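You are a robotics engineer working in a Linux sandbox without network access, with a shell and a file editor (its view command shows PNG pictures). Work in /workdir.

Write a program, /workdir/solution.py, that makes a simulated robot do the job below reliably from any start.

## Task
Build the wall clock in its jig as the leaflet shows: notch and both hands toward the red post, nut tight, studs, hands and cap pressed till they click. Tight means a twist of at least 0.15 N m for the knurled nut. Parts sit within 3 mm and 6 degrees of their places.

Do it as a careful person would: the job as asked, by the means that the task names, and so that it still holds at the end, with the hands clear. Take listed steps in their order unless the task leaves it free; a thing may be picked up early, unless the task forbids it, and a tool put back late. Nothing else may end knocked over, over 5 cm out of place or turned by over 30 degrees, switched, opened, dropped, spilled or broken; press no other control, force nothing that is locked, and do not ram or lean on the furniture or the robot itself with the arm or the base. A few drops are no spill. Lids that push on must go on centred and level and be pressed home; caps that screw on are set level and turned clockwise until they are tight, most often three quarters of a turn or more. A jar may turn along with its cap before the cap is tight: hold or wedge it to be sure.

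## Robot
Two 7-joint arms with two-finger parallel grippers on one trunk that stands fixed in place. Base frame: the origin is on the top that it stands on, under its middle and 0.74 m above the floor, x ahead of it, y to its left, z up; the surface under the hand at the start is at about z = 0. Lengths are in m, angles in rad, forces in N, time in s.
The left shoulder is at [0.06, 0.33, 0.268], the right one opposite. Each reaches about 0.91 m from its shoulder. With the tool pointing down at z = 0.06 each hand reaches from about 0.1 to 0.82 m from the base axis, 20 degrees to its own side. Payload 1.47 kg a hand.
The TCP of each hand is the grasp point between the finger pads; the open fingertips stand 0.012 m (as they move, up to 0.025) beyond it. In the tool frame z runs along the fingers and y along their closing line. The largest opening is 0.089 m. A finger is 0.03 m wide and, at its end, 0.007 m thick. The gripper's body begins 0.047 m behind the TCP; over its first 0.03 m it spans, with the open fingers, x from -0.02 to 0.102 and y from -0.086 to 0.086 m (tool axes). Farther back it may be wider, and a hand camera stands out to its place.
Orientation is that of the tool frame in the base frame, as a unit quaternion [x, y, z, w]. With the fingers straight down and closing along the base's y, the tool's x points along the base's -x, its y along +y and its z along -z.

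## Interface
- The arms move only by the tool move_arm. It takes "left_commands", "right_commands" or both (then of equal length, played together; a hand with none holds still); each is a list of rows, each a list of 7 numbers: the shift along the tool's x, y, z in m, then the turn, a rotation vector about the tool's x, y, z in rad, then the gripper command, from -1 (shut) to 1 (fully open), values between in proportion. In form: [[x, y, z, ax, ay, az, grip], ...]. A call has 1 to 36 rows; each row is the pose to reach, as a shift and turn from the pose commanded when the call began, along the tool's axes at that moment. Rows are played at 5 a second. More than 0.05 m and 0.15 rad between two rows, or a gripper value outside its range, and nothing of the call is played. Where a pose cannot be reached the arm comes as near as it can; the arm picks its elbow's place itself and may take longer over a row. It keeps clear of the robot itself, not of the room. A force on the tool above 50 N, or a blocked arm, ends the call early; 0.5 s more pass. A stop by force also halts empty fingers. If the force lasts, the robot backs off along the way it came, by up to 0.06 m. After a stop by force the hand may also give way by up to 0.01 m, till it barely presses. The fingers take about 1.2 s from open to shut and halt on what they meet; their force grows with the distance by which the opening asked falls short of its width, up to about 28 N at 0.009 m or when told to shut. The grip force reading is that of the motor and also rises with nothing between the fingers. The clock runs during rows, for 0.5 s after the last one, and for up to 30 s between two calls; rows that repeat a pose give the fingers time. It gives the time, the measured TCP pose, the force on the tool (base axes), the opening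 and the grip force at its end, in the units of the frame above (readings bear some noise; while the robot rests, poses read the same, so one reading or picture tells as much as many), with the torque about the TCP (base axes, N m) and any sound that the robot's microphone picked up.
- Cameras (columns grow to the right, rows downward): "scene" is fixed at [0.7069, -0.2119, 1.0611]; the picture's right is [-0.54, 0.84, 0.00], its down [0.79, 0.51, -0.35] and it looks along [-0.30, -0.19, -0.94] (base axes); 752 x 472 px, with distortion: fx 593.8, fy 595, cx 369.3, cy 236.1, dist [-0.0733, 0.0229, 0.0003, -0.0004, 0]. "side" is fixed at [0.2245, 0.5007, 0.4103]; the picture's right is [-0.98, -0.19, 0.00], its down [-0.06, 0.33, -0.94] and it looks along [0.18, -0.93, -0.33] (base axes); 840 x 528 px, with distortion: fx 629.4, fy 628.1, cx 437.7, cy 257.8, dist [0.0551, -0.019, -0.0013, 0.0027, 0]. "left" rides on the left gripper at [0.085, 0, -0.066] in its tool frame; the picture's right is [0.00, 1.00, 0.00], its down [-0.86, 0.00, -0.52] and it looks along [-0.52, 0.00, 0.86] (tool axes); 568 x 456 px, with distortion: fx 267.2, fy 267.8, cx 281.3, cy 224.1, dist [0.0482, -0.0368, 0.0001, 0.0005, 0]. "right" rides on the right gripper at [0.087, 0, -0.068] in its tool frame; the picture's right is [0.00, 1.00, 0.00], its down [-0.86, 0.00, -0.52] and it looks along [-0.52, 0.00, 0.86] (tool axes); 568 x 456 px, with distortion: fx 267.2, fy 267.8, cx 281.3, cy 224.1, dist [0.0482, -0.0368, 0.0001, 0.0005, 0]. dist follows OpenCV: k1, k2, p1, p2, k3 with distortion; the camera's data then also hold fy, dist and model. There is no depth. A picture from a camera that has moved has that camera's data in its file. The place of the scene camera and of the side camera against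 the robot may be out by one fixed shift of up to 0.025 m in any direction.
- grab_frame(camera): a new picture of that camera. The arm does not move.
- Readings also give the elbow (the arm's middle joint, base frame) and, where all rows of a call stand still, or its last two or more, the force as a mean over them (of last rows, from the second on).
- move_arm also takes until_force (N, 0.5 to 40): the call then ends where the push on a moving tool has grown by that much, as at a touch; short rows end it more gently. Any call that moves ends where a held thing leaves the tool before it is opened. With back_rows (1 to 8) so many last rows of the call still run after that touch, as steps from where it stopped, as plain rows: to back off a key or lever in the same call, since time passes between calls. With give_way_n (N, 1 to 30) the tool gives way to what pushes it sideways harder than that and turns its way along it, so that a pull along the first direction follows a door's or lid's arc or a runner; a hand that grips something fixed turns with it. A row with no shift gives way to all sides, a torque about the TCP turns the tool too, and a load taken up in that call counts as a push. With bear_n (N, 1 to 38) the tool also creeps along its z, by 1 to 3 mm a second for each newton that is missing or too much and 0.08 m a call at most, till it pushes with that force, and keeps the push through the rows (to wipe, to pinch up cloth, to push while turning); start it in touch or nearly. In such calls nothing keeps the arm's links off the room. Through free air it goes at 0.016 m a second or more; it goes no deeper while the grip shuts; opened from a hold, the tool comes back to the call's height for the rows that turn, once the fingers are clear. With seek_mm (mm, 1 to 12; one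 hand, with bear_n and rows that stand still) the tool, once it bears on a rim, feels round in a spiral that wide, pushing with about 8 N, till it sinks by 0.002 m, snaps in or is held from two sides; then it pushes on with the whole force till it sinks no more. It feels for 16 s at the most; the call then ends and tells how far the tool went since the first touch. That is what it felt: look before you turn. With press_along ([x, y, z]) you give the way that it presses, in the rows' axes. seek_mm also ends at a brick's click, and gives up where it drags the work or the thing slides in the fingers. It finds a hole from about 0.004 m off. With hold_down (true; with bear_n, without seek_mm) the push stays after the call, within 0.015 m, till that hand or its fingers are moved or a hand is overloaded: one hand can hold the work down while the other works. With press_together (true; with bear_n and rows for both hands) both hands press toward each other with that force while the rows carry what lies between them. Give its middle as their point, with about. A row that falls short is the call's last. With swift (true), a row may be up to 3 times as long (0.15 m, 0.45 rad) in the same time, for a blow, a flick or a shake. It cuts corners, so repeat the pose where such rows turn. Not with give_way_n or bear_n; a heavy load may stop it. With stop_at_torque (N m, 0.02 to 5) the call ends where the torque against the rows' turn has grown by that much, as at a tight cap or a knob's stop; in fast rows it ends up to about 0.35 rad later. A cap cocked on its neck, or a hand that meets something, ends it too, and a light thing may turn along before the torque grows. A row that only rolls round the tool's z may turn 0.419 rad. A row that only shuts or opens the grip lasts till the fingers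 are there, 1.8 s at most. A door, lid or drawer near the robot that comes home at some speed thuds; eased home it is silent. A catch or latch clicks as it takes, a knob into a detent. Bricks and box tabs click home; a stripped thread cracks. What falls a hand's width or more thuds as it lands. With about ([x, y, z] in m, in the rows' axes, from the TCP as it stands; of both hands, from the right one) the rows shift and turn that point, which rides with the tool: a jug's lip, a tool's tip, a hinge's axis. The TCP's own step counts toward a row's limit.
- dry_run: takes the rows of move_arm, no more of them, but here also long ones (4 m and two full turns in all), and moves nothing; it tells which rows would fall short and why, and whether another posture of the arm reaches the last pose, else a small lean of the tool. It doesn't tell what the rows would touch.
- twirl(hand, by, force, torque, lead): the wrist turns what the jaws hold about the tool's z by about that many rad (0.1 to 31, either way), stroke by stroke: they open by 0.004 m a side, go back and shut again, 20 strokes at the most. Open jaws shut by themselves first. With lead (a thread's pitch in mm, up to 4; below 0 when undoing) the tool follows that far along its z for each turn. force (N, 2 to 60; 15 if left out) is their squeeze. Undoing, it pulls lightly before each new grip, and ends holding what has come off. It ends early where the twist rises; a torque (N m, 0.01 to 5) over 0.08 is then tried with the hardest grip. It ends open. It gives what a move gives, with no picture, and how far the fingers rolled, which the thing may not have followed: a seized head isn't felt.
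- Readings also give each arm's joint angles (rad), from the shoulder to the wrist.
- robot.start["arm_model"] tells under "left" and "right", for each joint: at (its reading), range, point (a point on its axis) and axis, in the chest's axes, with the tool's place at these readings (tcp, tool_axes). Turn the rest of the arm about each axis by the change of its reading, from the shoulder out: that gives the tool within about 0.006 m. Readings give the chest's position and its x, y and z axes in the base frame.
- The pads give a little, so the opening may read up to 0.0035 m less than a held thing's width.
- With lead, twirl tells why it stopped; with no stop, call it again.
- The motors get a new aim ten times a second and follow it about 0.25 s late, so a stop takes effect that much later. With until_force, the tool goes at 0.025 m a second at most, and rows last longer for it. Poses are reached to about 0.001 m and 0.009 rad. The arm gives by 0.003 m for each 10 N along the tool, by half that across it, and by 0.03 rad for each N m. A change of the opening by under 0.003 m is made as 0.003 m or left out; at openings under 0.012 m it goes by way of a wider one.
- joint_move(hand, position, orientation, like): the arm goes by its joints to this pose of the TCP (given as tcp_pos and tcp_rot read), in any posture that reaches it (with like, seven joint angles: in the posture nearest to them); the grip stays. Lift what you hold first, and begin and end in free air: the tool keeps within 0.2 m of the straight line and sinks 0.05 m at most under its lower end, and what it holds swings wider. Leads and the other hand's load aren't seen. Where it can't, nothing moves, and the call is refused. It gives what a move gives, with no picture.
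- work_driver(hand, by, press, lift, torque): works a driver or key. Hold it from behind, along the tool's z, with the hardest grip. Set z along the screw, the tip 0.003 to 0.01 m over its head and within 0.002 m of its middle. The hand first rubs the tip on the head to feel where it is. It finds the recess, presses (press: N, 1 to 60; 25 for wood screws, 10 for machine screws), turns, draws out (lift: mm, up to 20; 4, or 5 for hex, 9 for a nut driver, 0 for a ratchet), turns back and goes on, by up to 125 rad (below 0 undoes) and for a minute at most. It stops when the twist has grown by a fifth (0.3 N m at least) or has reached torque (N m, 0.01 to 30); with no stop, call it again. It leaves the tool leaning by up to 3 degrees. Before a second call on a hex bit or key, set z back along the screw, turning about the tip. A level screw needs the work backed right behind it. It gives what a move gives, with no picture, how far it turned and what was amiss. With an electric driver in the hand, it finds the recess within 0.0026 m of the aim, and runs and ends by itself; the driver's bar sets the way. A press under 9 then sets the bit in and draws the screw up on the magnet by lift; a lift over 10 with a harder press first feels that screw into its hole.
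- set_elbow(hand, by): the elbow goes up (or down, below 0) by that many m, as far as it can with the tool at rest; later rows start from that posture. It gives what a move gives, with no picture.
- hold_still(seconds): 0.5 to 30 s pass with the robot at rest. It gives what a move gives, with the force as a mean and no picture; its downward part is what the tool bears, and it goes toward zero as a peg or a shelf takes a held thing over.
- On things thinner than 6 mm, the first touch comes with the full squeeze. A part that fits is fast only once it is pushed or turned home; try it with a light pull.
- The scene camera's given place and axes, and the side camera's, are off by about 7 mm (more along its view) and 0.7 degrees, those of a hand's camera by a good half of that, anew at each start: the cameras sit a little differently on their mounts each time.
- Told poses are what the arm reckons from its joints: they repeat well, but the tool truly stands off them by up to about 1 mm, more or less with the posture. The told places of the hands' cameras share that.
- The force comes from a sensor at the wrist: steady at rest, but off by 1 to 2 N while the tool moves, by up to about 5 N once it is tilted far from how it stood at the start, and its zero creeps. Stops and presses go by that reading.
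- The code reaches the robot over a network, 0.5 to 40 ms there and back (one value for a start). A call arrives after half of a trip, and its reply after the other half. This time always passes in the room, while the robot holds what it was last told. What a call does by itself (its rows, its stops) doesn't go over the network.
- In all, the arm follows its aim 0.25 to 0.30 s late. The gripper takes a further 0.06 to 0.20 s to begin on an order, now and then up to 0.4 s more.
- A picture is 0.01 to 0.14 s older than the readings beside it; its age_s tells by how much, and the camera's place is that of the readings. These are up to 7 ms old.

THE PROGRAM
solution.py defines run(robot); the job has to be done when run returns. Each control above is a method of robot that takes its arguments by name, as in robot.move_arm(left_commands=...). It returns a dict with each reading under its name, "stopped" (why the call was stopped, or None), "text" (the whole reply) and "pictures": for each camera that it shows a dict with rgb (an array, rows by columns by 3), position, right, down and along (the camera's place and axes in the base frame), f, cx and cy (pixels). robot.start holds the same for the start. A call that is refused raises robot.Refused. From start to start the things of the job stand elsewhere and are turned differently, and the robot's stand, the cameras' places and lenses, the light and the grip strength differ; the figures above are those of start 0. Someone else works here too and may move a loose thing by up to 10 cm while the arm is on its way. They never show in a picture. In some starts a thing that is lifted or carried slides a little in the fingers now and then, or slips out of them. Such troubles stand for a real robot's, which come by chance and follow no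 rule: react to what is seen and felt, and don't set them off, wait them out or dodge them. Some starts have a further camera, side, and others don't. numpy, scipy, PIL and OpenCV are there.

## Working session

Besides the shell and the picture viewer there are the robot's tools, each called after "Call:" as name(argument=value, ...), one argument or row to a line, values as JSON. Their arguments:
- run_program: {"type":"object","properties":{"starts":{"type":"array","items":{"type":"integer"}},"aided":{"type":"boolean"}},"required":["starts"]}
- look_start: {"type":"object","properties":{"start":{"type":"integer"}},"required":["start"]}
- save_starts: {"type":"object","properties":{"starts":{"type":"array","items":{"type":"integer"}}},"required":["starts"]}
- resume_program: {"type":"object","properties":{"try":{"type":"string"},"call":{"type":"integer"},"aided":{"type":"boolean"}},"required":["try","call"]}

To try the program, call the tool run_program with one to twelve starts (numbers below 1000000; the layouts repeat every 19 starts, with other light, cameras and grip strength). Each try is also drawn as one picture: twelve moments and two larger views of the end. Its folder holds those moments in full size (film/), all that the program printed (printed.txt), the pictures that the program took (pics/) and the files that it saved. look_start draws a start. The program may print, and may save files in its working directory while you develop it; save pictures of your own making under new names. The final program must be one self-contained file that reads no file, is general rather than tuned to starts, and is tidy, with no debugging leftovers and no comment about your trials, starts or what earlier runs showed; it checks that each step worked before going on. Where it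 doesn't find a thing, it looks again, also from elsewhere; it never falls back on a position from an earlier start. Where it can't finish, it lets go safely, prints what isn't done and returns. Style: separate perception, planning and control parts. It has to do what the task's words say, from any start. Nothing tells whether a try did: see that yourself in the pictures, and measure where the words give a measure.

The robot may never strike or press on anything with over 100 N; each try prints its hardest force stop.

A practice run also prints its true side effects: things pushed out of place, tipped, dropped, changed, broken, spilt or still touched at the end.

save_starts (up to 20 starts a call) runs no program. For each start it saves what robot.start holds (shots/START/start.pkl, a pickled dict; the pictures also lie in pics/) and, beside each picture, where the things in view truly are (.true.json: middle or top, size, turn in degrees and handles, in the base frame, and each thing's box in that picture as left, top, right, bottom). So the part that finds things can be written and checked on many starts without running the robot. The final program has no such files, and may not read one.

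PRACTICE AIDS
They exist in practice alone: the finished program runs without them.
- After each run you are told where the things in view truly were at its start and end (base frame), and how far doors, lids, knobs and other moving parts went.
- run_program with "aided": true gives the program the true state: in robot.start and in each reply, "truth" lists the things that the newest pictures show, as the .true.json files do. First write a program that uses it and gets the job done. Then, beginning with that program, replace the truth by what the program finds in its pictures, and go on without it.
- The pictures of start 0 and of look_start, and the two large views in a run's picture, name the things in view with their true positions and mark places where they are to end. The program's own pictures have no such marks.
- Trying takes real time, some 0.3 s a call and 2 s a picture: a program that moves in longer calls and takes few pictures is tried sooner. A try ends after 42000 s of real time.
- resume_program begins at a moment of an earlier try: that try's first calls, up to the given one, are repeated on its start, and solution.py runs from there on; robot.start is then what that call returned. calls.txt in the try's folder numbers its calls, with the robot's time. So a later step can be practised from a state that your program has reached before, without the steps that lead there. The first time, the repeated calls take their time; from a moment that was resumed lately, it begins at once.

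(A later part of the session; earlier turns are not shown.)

```bash
cd /workdir && cat src/50_job.py
```

```text
# ======================================================================================================================
# The job
# ======================================================================================================================

def find_jig(arms, pictures):
    """A first guess at the jig's pose. Where it doesn't show, the hands go up, turn and look again."""
    for attempt in range(5):
        found = []
        for camera, picture in pictures.items():
            view = View(picture, tool=arms[camera].pose if camera in arms else None)
            score, pose = search([view], JIG_MARKS, (-0.1, -0.85), (0.9, 0.85), np.arange(36) * np.pi / 18)[0]
            found.append((score + 0.2 * (camera in arms and score > 0.6), pose, view))
        score, pose, view = max(found, key=lambda result: result[0])
        log('jig', score, pose[:2, 3], np.degrees(yaw_of(pose)))  #DBG
        if score > 0.6:
            return search([view], JIG_MARKS, (-0.02, -0.02), (0.02, 0.02), np.radians(np.arange(-9, 10)), pose, 0.002)[0][1]
        for arm in arms.values():
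            outward = np.sign(arm.kinematics.shoulder[1])
            arm.move(turned(shifted(arm.aim, 0.03 * Z), arm.aim[:3, 3], 0.6 * outward * Z), until_force=8)
            arm.wait()
        pictures = {camera: arms["left"].picture(camera) for camera in pictures}
    raise Trouble("the jig was not found")


def park(idle, working, bench):
    """Takes the idle arm out of the way and enters it on the bench's map."""
    shoulder = idle.kinematics.shoulder
    centres, radii = working.kinematics.balls(working.posture, gripper_balls(FULL_OPENING)[-12:])
    bench.other_arm = [Ball(centre, radius + 0.02) for centre, radius in zip(centres[0], radii)]
    bench.other_arm.append(Box.spanning(bench.jig, (0.41, -2, 0), (1, 2, 2)))  # the jig's turn is not yet well known
    poses = [hand_down(shoulder * (1, 1, 0) + 0.21 * heading(yaw) + 0.55 * Z, yaw + np.pi + turn)
             for yaw in np.radians(np.arange(-90, 91, 10)) for turn in (-0.8, 0.0, 0.8)]
    gaps = np.array([np.linalg.norm(pose[:3, 3] - place(bench.jig, (0, -0.25, 0.3))) for pose in poses])
    Rig(idle, bench).go([[pose] for pose in poses], 0.02, 3 * np.maximum(0.65 - gaps, 0))
    centres, radii = idle.kinematics.balls(idle.posture, np.array([(0, 0, z, 0.11) for z in (-0.05, -0.15, -0.25)]))
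    bench.other_arm = [Ball(*ball) for ball in zip(centres[0], radii)] + [Column(shoulder, 0.1, 0, 0.37)]
    working.reply = idle.reply


class Job:
    """The steps of the leaflet. Each raises Trouble if it has not worked, and may then be tried again."""

    HOVER = SHAFT_TIP + 0.022  # height of a part's underside while it is lined up with the shaft
    TIGHT = 0.22  # N m
    ATTEMPTS = 6

    def __init__(self, robot):
        self.robot = robot
        self.arm = self.bench = self.rig = self.scout = None
        self.entry = None  # the hole into which the level hand has last set a stud
        self.faults = []

    def steps(self):
        return [("finding the jig and the parts", self.get_bearings),
                ("making room", self.make_room),
                ("measuring the shaft", lambda: self.scout.sight_shaft(MOVEMENT_TOP + 0.003)),
                ("the hanger", lambda: self.mount_flat(HANGER)),
                ("the rubber washer", lambda: self.mount_flat(RUBBER)),
                ("the clock face", self.mount_face),
                ("the brass washer", lambda: self.mount_flat(BRASS)),
                ("putting the nut on", lambda: self.lay_on(NUT)),
                ("tightening the nut", self.tighten_nut),
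                *[(f"hour stud {number}", partial(self.mount_stud, number)) for number in range(1, 5)],
                ("the hour hand", lambda: self.mount_hand(HOUR)),
                ("the minute hand", lambda: self.mount_hand(MINUTE)),
                ("the cap", self.mount_cap)]

    # Preparing

    def get_bearings(self):
        """Finds the jig, picks the arm that works, calibrates its camera and finds the other things."""
        if self.arm is None:
            arms = {side: Arm(self.robot, side) for side in ("left", "right")}
            self.bench = bench = Bench(find_jig(arms, self.robot.start["pictures"]))
            self.arm, idle = sorted(arms.values(), key=lambda arm: np.linalg.norm(arm.kinematics.shoulder - bench.jig[:3, 3]))
            self.rig = Rig(self.arm, bench)
            self.scout = Scout(self.rig)
            _watch_over(self)  #DBG
            park(idle, self.arm, bench)
            self.arm.set_opening(0.03)
        self.scout.take_stock(self.scout.calibrate())

    def make_room(self):
        """Moves the loose parts away that the hand would run into, or that the mounted face would cover."""
        bench = self.bench
        pinch = self.choose_pinch()
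        passes = [(tool, Pinch.OPENING) for tool in pinch.chain(bench.face, bench.face_seat)]
        passes += [(grasp.tool, grasp.width + grasp.gap) for part, pose in bench.waiting.items()
                   for grasp in part_grasps(part, pose, bench.things(part))[:2]]
        bench.reserve(passes)
        tries = {}
        for _ in range(30):
            items = [item for item in bench.loose if bench.in_the_way(item) and tries.get(item, 0) < 6]
            if not items:
                return
            item = min(items, key=lambda item: tries.get(item, 0))
            tries[item] = tries.get(item, 0) + 1
            try:
                if self.still_there(item) and bench.in_the_way(item):
                    self.lay_aside(item)
            except Trouble as trouble:
                log('TROUBLE making room', trouble)  #DBG
                self.recover()

    def choose_pinch(self):
        """The best way to take the face to the jig. If there is none, the face is first turned on its stand."""
        rig, bench = self.rig, self.bench

        def rate(chains):
            return rig.rate(chains, 0.002, Pinch.OPENING, bench.room() + bench.things(bench.face) + bench.other_arm)[0]

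        pinches = [Pinch(angle, side) for angle in np.radians(np.arange(20, 341, 5)) for side in (1, -1)]
        pinches = [pinches[index] for index in np.flatnonzero(np.isfinite(rate([pinch.ending(bench.face_seat) for pinch in pinches])))]
        for _ in range(4):
            self.scout.measure_face()
            chains = [pinch.chain(bench.face, bench.face_seat) for pinch in pinches]
            costs = rate(chains)
            if np.isfinite(costs).any():
                costs += [2.0 * bench.crowding(chain, Pinch.OPENING) for chain in chains]
                log('pinch', np.degrees(pinches[np.argmin(costs)].angle), pinches[np.argmin(costs)].side, np.sort(costs)[:5])  #DBG
                return pinches[np.argmin(costs)]
            turns = np.radians([20, -20, 30, -30, 40, -40, 55, -55, 75, -75, 110, -110, 150, -150])
            counts = np.array([np.isfinite(rate([pinch.chain(bench.face @ flat_pose(0, 0, turn), bench.face_seat)
                                                 for pinch in pinches])).sum() for turn in turns])
            log('turn', counts)  #DBG
            if not counts.any():
                break
            self.turn_face([np.clip(turns[index], -1, 1) for index in np.argsort(np.abs(turns) - counts) if counts[index]])
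        raise Trouble("the arm cannot take the face by its rim")

    def turn_face(self, angles):
        """Turns the face on its stand, with a finger in its notch, by one of these angles; earlier ones are preferred."""
        arm, face = self.arm, self.bench.face
        arm.set_opening(0.05)
        ways = list(itertools.product(angles, (1, -1), (0, np.pi), (0.0, 0.3, -0.3)))
        chains = [[notch_hook(face, share * angle, height, *way) for share, height in ((0, 0.02), (0.5, 0.007), (1, 0.007))]
                  for angle, *way in ways]
        bias = np.array([0.3 * angles.index(angle) + 8 * abs(lean) for angle, _, _, lean in ways])
        angle, *way = ways[self.rig.reach(chains, "the notch of the face", margin=0.002, bias=bias)]
        arm.move(notch_hook(face, 0, 0.004, *way), until_force=5)
        if arm.move(notch_hook(face, 0, -0.007, *way), stride=0.002, until_force=3):
            arm.play([notch_hook(face, share * angle, -0.007, *way) for share in np.linspace(0, 1, 18)[1:]])
        arm.shift(0.035 * Z)

    # Loose parts

    def still_there(self, item):
        """Measures a loose part; if it has gone, finds it again and tells that it had."""
        if self.scout.confirm(item):
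            return True
        self.scout.look_for(item.body, item.centre)
        return False

    def take_item(self, item, grasps, margin, bias=0.0):
        """Takes a loose part in the best of the grasps and tells whether the arm could reach any."""
        rig, bench = self.rig, self.bench
        approached = rig.approach(grasps, item, margin, bias)
        if approached is None:
            return False
        index, views = approached
        pose, mismatch = relocate_item(views, item, rig.screens() + bench.neighbours(item)) or (item.pose, 0.0)
        log('relocate', mm((pose - item.pose)[:3, 3]), np.degrees(turn_of(pose @ inverse(item.pose))), mismatch)  #DBG
        _tell(rig, item.body, pose)  #DBG
        if mismatch > 1.5 * MISMATCH_LIMIT:
            raise Trouble(f"the {item.body.name} has moved")
        try:
            rig.take(grasps[index].following(item.pose, pose), item.body, pose)
        finally:
            if rig.has_taken:
                bench.loose.remove(item)
        return True

    def lay_aside(self, item):
        """Puts a loose part down at an open spot, in the way in which it has to be taken to be mounted."""
        rig, bench = self.rig, self.bench
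        solids = bench.obstacles(item) + self.arm.planner.no_hand_zone
        grasps = [grasp for gap in (0.008, 0.004, 0.002) for grasp in shifting_grasps(item, bench.level_under(item), gap, solids)]
        if not self.take_item(item, grasps, 0.0, 0.6 * righting_costs(grasps, item.body, item.pose)):
            raise Trouble(f"the fingers cannot get at a {item.body.name}")
        self.put_away()

    def put_away(self):
        """Sets what the hand holds down at an open spot, turned toward the way in which it can be mounted."""
        rig, bench, thing, held = self.rig, self.bench, self.rig.load.thing, self.rig.load.held
        rig.rise(0.06)
        spots = bench.free_spots(rig.load_pose[:3, 3], self.arm.kinematics.shoulder)[:40:4]
        ways = setting_down(thing, held)
        options = [(flat_pose(*spot[:2], yaw) @ tool, rank + 0.1 * order) for order, spot in enumerate(spots) for yaw in ALL_ROUND[::2]
                   for rank, (_, tool) in enumerate(ways)]
        tools, bias = map(np.array, zip(*options))
        if isinstance(thing, Body):
            later = rig.rate([regrasp(thing, tool @ held).chain() for tool in tools], 0.0, thing.width + 0.011)[0]
            bench.loose.append(Item(thing, rig.set_down(tools, bias=np.minimum(later, 12) + bias)))
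        else:
            pose = rig.set_down(tools, bias=bias)
            rig.rise(0.06)
            self.scout.look_for(thing, pose[:3, 3])

    def fetch(self, body):
        """Gets a loose part into the hand, in a grasp in which it can be mounted."""
        bench = self.bench
        for _ in range(5):
            if not any(item.body is body for item in bench.loose):
                self.scout.look_for(body)
            item = max((item for item in bench.loose if item.body is body), key=bench.readiness)
            item.attempts += 1
            if not self.still_there(item):
                continue
            if self.take_item(item, mounting_grasps(item, bench.level_under(item)), 0.002):
                self.rig.rise(0.06)
                return
            self.lay_aside(item)
        raise Trouble(f"no {body.name} could be taken")

    # Parts that go on the shaft

    def take_part(self, part):
        """Gets a flat part into the hand, and tells whether it can be mounted in that grasp."""
        rig, bench = self.rig, self.bench
        if part not in bench.waiting:
            self.scout.look_for(part)
        guess = bench.waiting[part]
        astray = bool(np.abs(guess - bench.board @ flat_pose(*part.slot, RIDGE_TOP))[:3, 3].max() > 0.003)
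        grasps = part_grasps(part, guess, bench.obstacles(part), astray)
        later = np.array([min(rig.rate(self.shaft_chains(part, inverse(grasp.tool) @ guess)[::3], 0.0, grasp.width)[0]) for grasp in grasps])
        costs = np.minimum(later, 20 + righting_costs(grasps, part, guess) if astray else np.inf)
        approached = rig.approach(grasps, part, -0.001, costs)
        if approached is None:
            raise Trouble(f"the arm found no way to the {part.name}")
        index, views = approached
        spreads = (0.003, 0.003, 0.001, 1e-6, 1e-6, 0.04 if part.blade else 1e-6)
        pose, support = fit_outline(views, part_outline(part, guess[2, 2] < 0), guess, (), spreads, 7)
        log('part', part.name, mm(place(inverse(guess), pose[:3, 3])), np.degrees(yaw_of(inverse(guess) @ pose)), support, 'lean', np.degrees(np.arccos(-grasps[index].tool[2, 2])), 'cost', grasps[index].cost, later[index])  #DBG
        _tell(rig, part, pose)  #DBG
        if support < (0.4 if astray else 0.5):
            rig.rise(guess[2, 3] + 0.08)
            self.scout.track(part)
            raise Trouble(f"the {part.name} has moved")
        if bench.dial is None:
            self.scout.align_scene_camera()
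        try:
            rig.take(grasps[index].following(guess, pose), part, pose, squeeze=0.0185 if part is RUBBER else 0.0)
        finally:
            if rig.has_taken:
                del bench.waiting[part]
        rig.rise(max(0.07, guess[2, 3] + 0.045))
        return np.isfinite(later[index])

    def shaft_chains(self, part, held):
        """The ways for the tool to bring a part, held like this, down over the shaft."""
        return [[self.bench.shaft @ flat_pose(0, 0, turn, z) @ inverse(held) for z in (self.HOVER, SHAFT_TIP + 0.008)]
                for turn in ([0.0] if part.blade else ALL_ROUND)]

    def thread(self, part):
        """Lowers the part in the hand over the shaft, and gives the wrist's reading from before it touched."""
        rig, bench = self.rig, self.bench
        turn = ALL_ROUND[rig.reach(self.shaft_chains(part, rig.load.held), "the shaft", margin=0.002)]
        rig.view('held'); _tell(rig, part, rig.load_pose)  #DBG
        search = HoleSearch(shaft_barriers(part.hole, part.seat), (0.0005, 0.0005, 0.0), 0.0012 if part is CAP else 0.0025)
        self.arm.wait(0.5)
        unloaded = self.arm.wrench
        rig.insert(bench.shaft @ flat_pose(0, 0, turn, part.seat), search, SHAFT_TIP + 0.003, doubt=0.0013 * (part is not HANGER))
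        return unloaded

    def aim_hand(self):
        """Turns the clock hand in the fingers about the shaft until it is seen to point straight; tells whether it does."""
        rig, arm = self.rig, self.arm
< truncated lines 270-288 >
...nd():
                self.arm.press(unloaded, 0.0035)
            self.rig.release(0.012 if part is NUT else 0.006)
            self.bench.stack.append(part)

    def check_on_shaft(self, part):
        """Makes sure by sight that a part lies on its seat, and tells by how much it is turned there."""
        self.rig.rise(SHAFT_TIP + 0.015)
        error, support = self.scout.measure_seated(part)
        seen = support > 0.3 and np.linalg.norm(error[:2, 3]) < 0.003
        if not seen and not self.has_clicked:
            self.write_off(part)
        return yaw_of(error) if seen else 0.0

    def write_off(self, part):
        """A part that is not on the shaft after all has to be searched for."""
        self.bench.stack.remove(part)
        self.rig.dropped = BODIES.get(part, part), self.bench.shaft[:3, 3]
        raise Trouble(f"the {part.name} does not lie on its seat")

    def mount_flat(self, part):
        self.lay_on(part)
        if abs(self.straighten(part, np.radians(2.5))) > SKEW_LIMIT:
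            raise Trouble(f"the {part.name} does not point to the red post")

    def straighten(self, part, wanted):
        """Turns a part that lies loose on the shaft toward the red post, and tells by how much it is still off."""
        for _ in range(3):
            error = self.check_on_shaft(part)
            if abs(error) < wanted:
                return error
            self.turn_on_shaft(part, error)
        return self.check_on_shaft(part)

    def turn_on_shaft(self, part, error):
        """Takes hold of a part that lies askew on its seat, and turns it straight."""
        rig, arm, seat = self.rig, self.arm, self.bench.seat(part)
        hub = make_pose((part.grips[0], 0, max(part.tips, 0.0) + 0.002))
        ways = [[seat @ flat_pose(0, 0, turn) @ hub @ fingers_at(np.zeros(3), yaw) for turn in (error, 0.0)] for yaw in (0, np.pi)]
        arm.set_opening(2 * part.radius + 0.008)
        askew, straight = ways[rig.reach([[shifted(way[0], 0.05 * Z)] for way in ways], f"the {part.name}")]
        arm.settle(shifted(askew, 0.025 * Z), 0.005 * Z, 0.0004)
        arm.touch(-0.025 * Z, stride=0.002)
        arm.set_opening(0)
        arm.move(shifted(straight, (arm.aim - askew)[2, 3] * Z), swing=0.05, about=place(inverse(askew), seat[:3, 3]), stop_at_torque=0.15)
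        arm.set_opening(2 * part.radius + 0.006)

    def mount_face(self):
        if self.bench.dial is None:
            self.lay_face()
        self.check_face()

    def lay_face(self):
        """Takes the face off its stand by the rim and lowers it over the shaft and the red post."""
        rig, arm, bench = self.rig, self.arm, self.bench
        pinch = self.choose_pinch()
        self.scout.align_scene_camera()
        face, seat = bench.face, bench.face_seat
        arm.set_opening(Pinch.OPENING)
        chain = pinch.chain(face, seat)
        rig.reach([chain], "the rim of the face", margin=0.002, solids=bench.obstacles(face))
        arm.move(pinch.scoop(face, 0), stride=0.003, until_force=4)
        if np.linalg.norm((arm.pose - pinch.scoop(face, 0))[:3, 3]) > 0.005:
            arm.move(chain[0])
            raise Trouble("the fingers ran into the rim of the face")
        arm.play([pinch.scoop(face, share) for share in np.linspace(0, 1, 13)[1:]])
        arm.set_opening(0)
        arm.wait(0.5)
        if not 0.002 < arm.opening < 0.008:
            arm.set_opening(Pinch.OPENING)
            arm.play([pinch.scoop(face, share) for share in np.linspace(1, 0, 13)[1:]])
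            arm.move(chain[0])
            raise Trouble("the fingers missed the rim of the face")
        arm.lost_load = False
        rig.load = Load(FACE, inverse(pinch.tool(np.eye(4))) @ make_pose(-FACE_THICKNESS * Z), arm.opening, arm.pose)
        arm.move(chain[3], stride=0.012, swing=0.04)
        rig.check_load()
        arm.move(chain[5], stride=0.02, swing=0.06, about=rig.load.held[:3, 3])
        rig.check_load()
        self.scout.sight_held_face()
        barriers = shaft_barriers(FACE.hole, FACE.seat) + [(RED_POST_TOP + 0.001, RED_POST[0], NOTCH_HALF_WIDTH - RED_POST_RADIUS)]
        rig.insert(seat, HoleSearch(barriers, (0.0008, 0.0008, 0.007), 0.0115), SHAFT_TIP + 0.004, force=1.5, tries=16)
        rig.release()
        arm.move(arm.aim @ make_pose(-0.026 * Z), stride=0.005)
        arm.shift(0.07 * Z)
        bench.face, bench.reserved, bench.dial = None, [], shifted(seat, FACE_THICKNESS * Z)

    def check_face(self):
        bench = self.bench
        dial, support = self.scout.measure_dial(self.rig.look_twice(bench.jig[:3, 3] + 0.11 * Z, 0.18, (1.3, 1.1), name='dial'))
        _tell(self.rig, 'face', dial)  #DBG
        error = inverse(shifted(bench.face_seat, FACE_THICKNESS * Z)) @ dial
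        if support < 0.5 or np.linalg.norm(error[:3, 3]) > 0.0035 or np.linalg.norm(turn_of(error)) > 0.05:
            raise Trouble("the face does not lie on its seat")
        bench.dial = flat_pose(*dial[:2, 3], yaw_of(dial), bench.dial[2, 3])

    def straddle_nut(self):
        """Brings the open fingers round the nut, just above the face; twirling lets the hand drift."""
        arm, point = self.arm, self.bench.shaft[:3, 3] + (self.bench.dial[2, 3] + 0.003) * Z
        if arm.opening < NUT_BODY.width + 0.008:
            arm.set_opening(NUT_BODY.width + 0.012)
        tool = fingers_at(point, yaw_of(arm.pose))
        if np.linalg.norm((arm.pose - tool)[:3, 3]) > 0.01:
            tools = [fingers_at(point, yaw) for yaw in ALL_ROUND]
            tool = tools[self.rig.reach([[shifted(tool, 0.04 * Z), shifted(tool, 0.002 * Z)] for tool in tools], "the nut", margin=0.001)]
        arm.move(tool, until_force=5)

    def tighten_nut(self):
        """Runs the nut down until the twist rises, and tries it once more with the wrist."""
        arm = self.arm
        self.lay_on(NUT)
        for _ in range(12):
            self.straddle_nut()
            arm.call("twirl", None, hand=arm.side, by=9, torque=self.TIGHT)
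            if arm.reply["stopped"] and "twist" in arm.reply["stopped"]:
                arm.set_opening(0)
                arm.wait(0.5)
                gripped, before = abs(arm.opening - NUT_BODY.width) < 0.004, arm.pose
                stopped = arm.play(arm.line(arm.aim @ make_pose(turn=0.25 * Z), swing=0.015), stop_at_torque=0.19)["stopped"]
                log('nut check', gripped, stopped, np.degrees(turn_of(inverse(before) @ arm.pose)), arm.reading('wrist_torque'))  #DBG
                arm.set_opening(NUT_BODY.width + 0.01)
                if gripped and stopped:
                    self.check_on_shaft(NUT)
                    self.check_face()
                    return
        self.check_on_shaft(NUT)
        raise Trouble("the nut did not get tight")

    def mount_hand(self, part):
        """A hand is pressed home while the fingers keep it straight; if it slides in them, it is pressed from above."""
        self.lay_on(part)
        if not self.has_clicked:
            self.straighten(part, np.radians(1.5))
            self.press_on_shaft(part, 0.008)
        if abs(self.check_on_shaft(part)) > SKEW_LIMIT:
            self.faults.append(f"the {part.name} does not point to the red post")

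    def mount_cap(self):
        self.lay_on(CAP)
        self.press_on_shaft(CAP, 0.0)
        self.check_on_shaft(CAP)

    def press_on_shaft(self, part, opening):
        self.rig.rise(SHAFT_TIP + 0.015)
        top = self.bench.shaft[:3, 3] + (part.seat + part.height + 0.001) * Z
        tools = [hand_down(top + fingertip(opening) * Z, yaw) for yaw in yaw_of(self.arm.aim) + ALL_ROUND]
        if not self.click(f"the {part.name}", tools, opening, top):
            self.write_off(part)

    @property
    def has_clicked(self):
        """Whether a click has been heard since the latest part was taken."""
        return self.arm.snaps > self.rig.snaps_at_take

    def click(self, name, tools, opening, point, share=0.0):
        """Presses a part until it clicks, unless it has clicked on its way in. Tells whether the fingers met it."""
        for more in (1.0, 1.2, 1.35):
            if not self.has_clicked and not self.rig.press_home(tools, opening, point, more * share):
                return False
        if not self.has_clicked:
            self.faults.append(f"{name} did not click")
            log('UNCLICKED', name)  #DBG
        return True

    # Studs. They lie on their sides, so a level hand sets them in; it reaches only some holes, and a hand
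    # from above takes them on from there.

    def mount_stud(self, count):
        """Gets the studs in the face up to this count."""
        bench = self.bench
        if len(bench.studs) < count:
            self.enter_stud()
        else:
            self.check_stud()
        if bench.studs[-1] == self.entry and count < 4:
            self.move_stud()
        self.press_stud(bench.studs[-1])
        self.rig.view('pressed'); _tell(self.rig, STUD_BODY, bench.hole(bench.studs[-1]))  #DBG

    def enter_stud(self):
        """Sets a loose stud into the open hole that a level hand reaches best."""
        rig, bench = self.rig, self.bench
        self.fetch(STUD_BODY)
        held = rig.load.held
        rig.load.held = held @ flat_pose(0, 0, np.pi * (held[2, 0] > 0))
        rig.view('held'); _tell(rig, STUD_BODY, rig.load_pose)  #DBG
        ways = list(itertools.product(bench.open_holes, np.radians(np.arange(-60, 61, 12))))
        chains = [[bench.hole(*way) @ make_pose((back, 0, height)) @ inverse(rig.load.held)
                   for back, height in ((0.03, 0.022), (0, 0.02), (0, 0.004))] for way in ways]
        self.entry, turn = ways[rig.reach(chains, "a hole for a stud", margin=0.001)]
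        dial, support = self.scout.measure_dial([rig.view('aim')])
        _tell(rig, STUD_BODY, rig.load_pose)  #DBG
        shift = place(dial, STUD_HOLES[self.entry]) - bench.hole(self.entry)[:3, 3] if support > 0.5 else np.zeros(3)
        self.arm.move(shifted(bench.hole(self.entry, turn), 0.017 * Z) @ inverse(rig.load.held))
        self.set_stud(self.entry, shifted(bench.hole(self.entry, turn), shift), 0.0006)

    def press_stud(self, index):
        """The studs lie beyond the posts that bear the face, so one finger holds the face down while the other presses."""
        height, span = STUD_BODY.height + 0.0008, FULL_OPENING + FINGER_THICKNESS
        top = self.bench.hole(index) @ make_pose(height * Z)
        chords = [top @ flat_pose(0, 0, skew) @ make_pose(turn=-height / span * Y) for skew in (-0.44, 0.44)]
        tools = [chord @ hand_down((-FULL_OPENING / 2 - 0.001, 0, fingertip(FULL_OPENING)), side * np.pi / 2)
                 for chord in chords for side in (1, -1)]
        if not self.click(f"the stud at {3 * (4 - index)} o'clock", tools, FULL_OPENING, top[:3, 3], 0.52):
            raise Trouble("the fingers did not meet the stud")

    def set_stud(self, index, seat, spread):
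        search = HoleSearch([(seat[2, 3] + STUD_PIN, 0.0, 0.0008)], (spread, spread, 0.0))
        self.rig.insert(seat, search, seat[2, 3] + STUD_PIN + 0.003, doubt=STUD_PIN)
        self.rig.release()
        self.bench.studs.append(index)
        self.arm.shift(0.03 * Z)
        self.check_stud()

    def check_stud(self):
        """Makes sure by sight that the latest stud stands in its hole; if not, it has to be searched for."""
        bench = self.bench
        if not self.scout.sees_stud(bench.studs[-1]):
            self.rig.dropped = STUD_BODY, bench.hole(bench.studs.pop())[:3, 3]
            raise Trouble("a stud did not stay in its hole")

    def move_stud(self):
        """Takes the latest stud from above out of its hole and sets it into another."""
        rig, arm, bench = self.rig, self.arm, self.bench
        source, target = bench.studs[-1], bench.open_holes[0]
        pose, way = shifted(bench.hole(source), 0.001 * Z), (bench.hole(target) - bench.hole(source))[:3, 3]
        grasps = [Grasp(fingers_at(pose[:3, 3] + 0.002 * Z, yaw), STUD_BODY.width, 0.012, spare=None) for yaw in ALL_ROUND + yaw_of(pose)]
        arm.set_opening(grasps[0].width + grasps[0].gap)
        chains = [[grasp.back(0.04), shifted(grasp.back(0.045), way), shifted(grasp.back(0.001), way)] for grasp in grasps]
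        grasp = grasps[rig.reach(chains, "a stud in the face", margin=0.001)]
        rig.view('station'); _tell(rig, STUD_BODY, pose)  #DBG
        try:
            rig.take(grasp, STUD_BODY, pose)
        finally:
            if rig.has_taken:
                bench.studs.pop()
        rig.rise(SHAFT_TIP + 0.016)
        arm.shift(way)
        rig.check_load()
        self.set_stud(target, shifted(pose, way - 0.001 * Z), 0.0004)

    # The whole

    def recover(self):
        """After a step has failed: puts down what the hand holds, and lifts the hand clear."""
        rig = self.rig
        if rig is None:
            return
        rig.rise(SHAFT_TIP + 0.025)
        if rig.dropped is not None:
            (thing, point), rig.dropped = rig.dropped, None
            log('DROPPED', thing.name, 'at', mm(place(inverse(self.bench.jig), point)))  #DBG
            self.arm.wait(2); self.arm.set_opening(0.03); rig.look_twice(point * (1, 1, 0) + 0.04 * Z, 0.24, (1.35, 1.1), name='dropped'); _tell(rig, thing, make_pose(point))  #DBG
            self.scout.missing += [thing] * isinstance(thing, Body)
            if thing is not FACE:
                self.scout.look_for(thing, point)
        if rig.load is not None and isinstance(rig.load.thing, Body):
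            self.put_away()
        elif rig.load is not None:
            part, pose = rig.load.thing, rig.set_down([rig.load.origin])
            if part is not FACE:
                self.bench.waiting[part] = pose
        rig.rise(SHAFT_TIP + 0.025)

    def build(self):
        """Does the steps in turn, and tells what is not done."""
        steps = self.steps()
        for number, (name, step) in enumerate(steps):
            if number < _LOG.get('from', 0): continue  #DBG
            _save(self, number, name)  #DBG
            for attempt in range(1, self.ATTEMPTS + 1):
                try:
                    step()
                    break
                except Exception as trouble:  # whatever went wrong, the hand has to let go safely
                    log('TROUBLE', name, trouble, '' if isinstance(trouble, Trouble) else traceback.format_exc())  #DBG
                    if _LOG.get('strict'): raise  #DBG
                    with suppress(Trouble, self.robot.Refused):
                        self.recover()
                    if attempt == 5 and number > 0 and name != 'the clock face': log('SKIPPED', name); print('SKIPPED', name, trouble); break  #DBG
                    if attempt == self.ATTEMPTS:
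                        return self.faults + [f"{name}: {trouble}"] + [later for later, _ in steps[number + 1:]]
        self.rig.rise(0.2)
        return self.faults


def run(robot):
    for shortfall in Job(robot).build():
        print("Not done:", shortfall)
```

```bash
cd /workdir && sed -n 266,292p src/50_job.py; cat src/45_rig.py
```

```text
    def aim_hand(self):
        """Turns the clock hand in the fingers about the shaft until it is seen to point straight; tells whether it does."""
        rig, arm = self.rig, self.arm
        for _ in range(3):
            if not self.scout.sight_held_hand():
                return False
            skew = yaw_of(inverse(self.bench.shaft) @ rig.load_pose)
            if abs(skew) < np.radians(1.5):
                return True
            arm.move(turned(arm.aim, rig.load_pose[:3, 3], -skew * Z), swing=0.04, rest=1)
        return False

    def lay_on(self, part):
        """Brings a part onto the shaft, unless it is there already."""
        if part not in self.bench.stack:
            if part in BODIES:
                self.fetch(BODIES[part])
            elif not self.take_part(part):
                self.put_away()
                raise Trouble(f"the {part.name} had to be turned first")
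            unloaded = self.thread(part)
            if part in (HOUR, MINUTE) and self.aim_hand():
                self.arm.press(unloaded, 0.0035)
            self.rig.release(0.012 if part is NUT else 0.006)
            self.bench.stack.append(part)

class Rig:
    """The working arm with its camera and its load, moving among the things on the bench."""

    SIGHTING_OFFSETS = [(-0.05, 0, 0), (-0.03, 0.04, 0), (-0.03, -0.04, 0), (0, 0.045, 0), (0, -0.045, 0), (0, 0, -0.01)]

    def __init__(self, arm, bench):
        self.arm, self.bench = arm, bench
        self.mount = np.eye(4)
        self.load = None
        self.dropped = None  # what has slipped out, and where
        self.snaps_at_take = 0
        self.misses = []  # the grasps in which the fingers have failed to get a thing

    @property
    def load_pose(self):
        return self.arm.pose @ self.load.held

    @property
    def has_taken(self):
        """Whether the last grasp has lifted its thing, even if that has since slipped out."""
        return self.load is not None or self.dropped is not None

    def balls(self, opening=None):
        balls = gripper_balls(self.arm.opening if opening is None else opening)
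        return balls if self.load is None else np.r_[balls, self.load.balls()]

    def rate(self, chains, margin=0.004, opening=None, solids=None):
        """For each chain of poses, the cost of passing it, and the postures along it."""
        solids = self.bench.obstacles() if solids is None else solids
        if not len(chains):
            return np.zeros(0), []
        rated = self.arm.planner.postures(chains, self.balls(opening), solids, self.arm.posture, margin, 0.1 if self.load else 0.03)
        return np.array([cost for cost, _ in rated]), [postures for _, postures in rated]

    def travel(self, posture, pose, roam):
        """Goes through free air to a pose, in this posture, and tells whether it got there."""
        arm = self.arm
        for _ in range(2):
            route = arm.planner.path(arm.posture, posture, self.balls(), self.bench.obstacles(), bool(self.load), roam)
            if route is None:
                log('no path', roam)  #DBG
                return False
            arrived = arm.follow(route, pose)
            self.check_load()
            if arm.reply["stopped"]:
                self.bench.surprises.append(Ball(arm.pose[:3, 3] + 0.05 * unit((pose - arm.pose)[:3, 3]), 0.03))
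                raise Trouble("the arm ran into something")
            if arrived:
                return True
        return False

    def go(self, chains, margin=0.004, bias=0.0, opening=None, solids=None, roam=True):
        """Goes to the start of the best chain of poses that the arm can pass, and tells which it is, or None.

        It makes a detour only if it can't get to any of the best in a plain way."""
        costs, postures = self.rate(chains, margin, opening, solids)
        best = list(np.argsort(costs + bias)[:min(4, np.isfinite(costs).sum())])
        for roaming, index in list(itertools.product(sorted({False, roam}), best)):
            if index in best and self.travel(postures[index][0], chains[index][0], roaming):
                if len(chains[index]) == 1 or self.arm.can_pass(chains[index][1:]):
                    return index
                best.remove(index)
        log('NO WAY', len(chains), np.isfinite(costs).sum())  #DBG
        return None

    def reach(self, chains, place_name, **options):
        index = self.go(chains, **options)
        if index is None:
            raise Trouble(f"the arm found no way to {place_name}")
        return index

    def rise(self, height):
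        """Lifts the tool until the fingertips stand at least at this height."""
        missing = height - lowest_corner(self.arm.aim)
        if missing > 0.002:
            self.arm.shift(missing * Z, stride=0.02)

    # Looking

    def view(self, name='v'):
        self.arm.wait(0.5)
        view = View(self.arm.picture(), self.mount, self.arm.pose, self.arm.opening)
        _snap(self, name)  #DBG
        return view

    def arm_solids(self):
        """The whole arm as it stands, for the pictures of a fixed camera."""
        centres, radii = self.arm.kinematics.balls(self.arm.posture, gripper_balls(self.arm.opening)[-23:])
        return self.arm.planner.own_base + self.bench.other_arm + [Ball(*ball) for ball in zip(centres[0], radii)]

    def screens(self, but=None):
        """What may hide a thing from the hand camera."""
        return self.bench.room()[1:4] + self.bench.things(but) + self.bench.other_arm + self.arm.planner.own_base

    def look_at(self, target, distance, azimuths=ALL_ROUND, elevations=(1.3,), name='v'):
        """A view of a target from one of these directions, earlier elevations preferred, or None."""
        screens = [solid for solid in self.screens() if solid.distance(target) > 0.0045]
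        for farther, lower in ((0.0, 0.0), (0.05, 0.2), (0.1, 0.2)):
            options = [(viewpoint(target, distance + farther, azimuth, elevation - lower), 0.4 * rank)
                       for rank, elevation in enumerate(elevations) for azimuth in azimuths]
            options = [option for option in options if not hidden(screens, place(option[0], CAMERA_PLACE), target[None], 0.004)[0]]
            if self.go([[pose] for pose, _ in options], 0.008, np.array([bias for _, bias in options])) is not None:
                return self.view(name)
        return None

    def look_twice(self, target, distance, elevations, name='v'):
        """Views of a target from two sides, as far as the arm gets there."""
        first = self.look_at(target, distance, ALL_ROUND, elevations, name)
        if first is None:
            return []
        second = self.look_at(target, distance, other_sides(first, target), elevations, name)
        return [first] if second is None else [first, second]

    # Taking and setting down

    def approach(self, grasps, but, margin, bias=0.0):
        """Brings the open hand over the best of the grasps. Gives its index and two views of the part, or None."""
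        solids = self.bench.obstacles(but)
        costs = np.array([grasp.cost + 3 * sum(map(grasp.likeness, self.misses)) for grasp in grasps]) + bias
        for opening in {grasp.width + grasp.gap for grasp in grasps}:
            group = [index for index, grasp in enumerate(grasps) if grasp.width + grasp.gap == opening]
            costs[group] += self.rate([grasps[index].chain() for index in group], margin, opening, solids)[0]
        for index in np.argsort(costs)[:min(3, np.isfinite(costs).sum())]:
            grasp = grasps[index]
            self.arm.set_opening(grasp.width + grasp.gap)
            chains = [[grasp.back(0.025 + 0.03 * share) @ make_pose(share * np.array(offset)) for share in (1, 0.8, 0.6, 0.4, 0.2)]
                      + grasp.chain() for offset in self.SIGHTING_OFFSETS]
            if self.go(chains, margin, 0.3 * np.arange(len(chains)), grasp.width + grasp.gap, solids) is not None:
                aside = self.view('aside')
                if not self.arm.move(grasp.back(0.025), until_force=6):
                    raise Trouble("the hand met something on its way to a part")
                return index, [aside, self.view('hover')]
        return None

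    def take(self, grasp, thing, pose, squeeze=0.0):
        """Lowers the hand into a grasp, shuts it to the opening `squeeze` and lifts the thing that lies at the pose."""
        arm, way, surface = self.arm, grasp.way, grasp.spare is not None
        self.misses.append(grasp)
        arm.settle(grasp.back(0.015), -0.005 * way, 0.0004)
        short = 0.015
        for _ in range(2):
            touched = arm.touch((short + 0.005 * surface) * way, 2.5 if surface else 4, 0.002)
            short = (grasp.tool[:3, 3] - arm.pose[:3, 3]) @ way
            if short < 0.0025:
                break
        log('  take: touched', touched, 'short', mm(short))  #DBG
        if short > 0.0025:
            arm.move(grasp.back(0.04))
            raise Trouble(f"the fingers met something above the {thing.name}")
        if surface and (grasp.spare or not touched):
            arm.shift(-(grasp.spare if touched else 0.005) * way)
        for _ in range(3):
            arm.set_opening(squeeze)
            if not arm.reply["stopped"]:
                break
            arm.set_opening(grasp.width + grasp.gap)
        arm.wait(0.5)
        origin, caught = arm.pose, -0.0035 < arm.opening - grasp.width < 0.0025
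        if caught:
            arm.lost_load = False
            self.misses.pop()
            self.load, self.snaps_at_take = Load(thing, squared(inverse(origin) @ pose), arm.opening, origin), arm.snaps
            log('  held', mm((inverse(origin) @ pose)[:3, 3]), mm(arm.opening))  #DBG
        else:
            arm.set_opening(grasp.width + grasp.gap)
        arm.move(grasp.back(0.035), stride=0.012)
        if not caught:
            raise Trouble(f"the fingers missed the {thing.name}")
        self.check_load()

    def check_load(self):
        """Raises Trouble if what the hand held has left it, or has turned in it."""
        arm, load = self.arm, self.load
        if load is None or (arm.opening > load.width - 0.0017 and not arm.lost_load):
            return
        arm.wait(1.5)
        arm.lost_load = False
        if arm.opening > arm.asked_opening + 0.003:
            load.width = arm.opening
            raise Trouble(f"the {load.thing.name} turned in the fingers")
        self.dropped, self.load = (load.thing, self.load_pose[:3, 3]), None
        raise Trouble(f"the {load.thing.name} slipped out of the fingers")

    def release(self, gap=0.008):
        width, self.load = self.load.width, None
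        self.arm.set_opening(width + gap)
        self.arm.lost_load = False

    def set_down(self, tools, solids=None, bias=0.0):
        """Puts the load down with the tool at the best of these poses, and tells where it then lies."""
        chains = [[tool @ make_pose(-0.04 * Z), shifted(tool, 0.006 * Z)] for tool in tools]
        tool = tools[self.reach(chains, "a place to set its load down", margin=0.0, bias=bias, solids=solids)]
        self.arm.move(shifted(tool, 0.008 * Z), until_force=5)
        self.arm.touch(-0.011 * Z, 2.5)
        self.check_load()
        pose = self.load_pose
        self.release()
        self.arm.move(self.arm.aim @ make_pose(-0.04 * Z))
        return pose

    # Fitting

    def insert(self, seat, search, start, force=2.5, doubt=None, tries=9):
        """Lowers the load from the height `start` to its seat, trying offsets until it has passed all barriers.

        With `doubt` the tool feels round for the hole, unless the load is through by that much already."""
        arm, offset = self.arm, np.zeros(3)
        for _ in range(tries):
            above = seat @ flat_pose(*offset, start - seat[2, 3])
            arm.settle(above @ inverse(self.load.held), 0.004 * Z, about=self.load.held[:3, 3])
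            self.check_load()
            landed = inverse(seat) @ self.load_pose
            for _ in range(3):
                touched = arm.touch((seat[2, 3] - 0.002 - self.load_pose[2, 3]) * Z, force)
                height = self.load_pose[2, 3]
                if not touched or search.explains(height) or (search.is_through(height) and height < seat[2, 3] + 0.008):
                    break
            log('  insert', self.load.thing.name, 'offset', mm(landed[:2, 3]), round(np.degrees(yaw_of(landed)), 2), 'stop', mm(height), touched)  #DBG
            if doubt and not search.is_through(height + doubt):
                arm.seek()
                log('  seek', mm((inverse(seat) @ self.load_pose)[:2, 3]), mm(self.load_pose[2, 3]))  #DBG
            self.check_load()
            if search.is_through(self.load_pose[2, 3]) and np.linalg.norm((self.load_pose - seat)[:2, 3]) < 0.0065:
                return
            if 'peek' in _LOG: _LOG['peek']('stopped')  #DBG
            offset = search.stopped((*landed[:2, 3], yaw_of(landed)), height)
            arm.shift((start - self.load_pose[2, 3]) * Z, stride=0.005)
        raise Trouble(f"the {self.load.thing.name} did not go on")

    def press_home(self, tools, opening, point, share):
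        """Presses with the fingertips, which touch at each of these tool poses.

        The push acts on the line that lies by `share` of the way from the tool's axis to the point.
        Tells whether the fingers met anything."""
        arm, snaps = self.arm, self.arm.snaps
        arm.set_opening(opening)
        nearest = min(tools, key=lambda tool: np.linalg.norm(turn_of(inverse(tool) @ arm.aim)))
        step = inverse(nearest) @ arm.aim
        if np.linalg.norm(step[:2, 3]) > 0.005 or np.linalg.norm(turn_of(step)) > 0.3:
            chains = [[shifted(tool, 0.035 * Z), shifted(tool, 0.016 * Z)] for tool in tools]
            nearest = tools[self.reach(chains, "a part that is to be pressed", margin=0.001)]
        arm.settle(shifted(nearest, 0.014 * Z), 0.005 * Z, 0.0004)
        unloaded = arm.wrench
        for _ in range(2):
            touched = arm.touch((nearest[2, 3] - 0.004 - arm.aim[2, 3]) * Z, 2.5)
            if not touched or arm.pose[2, 3] < nearest[2, 3] + 0.003:
                break
        log('  press from', mm(arm.pose[:3, 3] - nearest[:3, 3]), touched)  #DBG
        if touched:
            arm.press(unloaded, 0.006, share * place(inverse(nearest), point)[1])
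        arm.move(shifted(nearest, 0.03 * Z))
        return touched or arm.snaps > snaps
```

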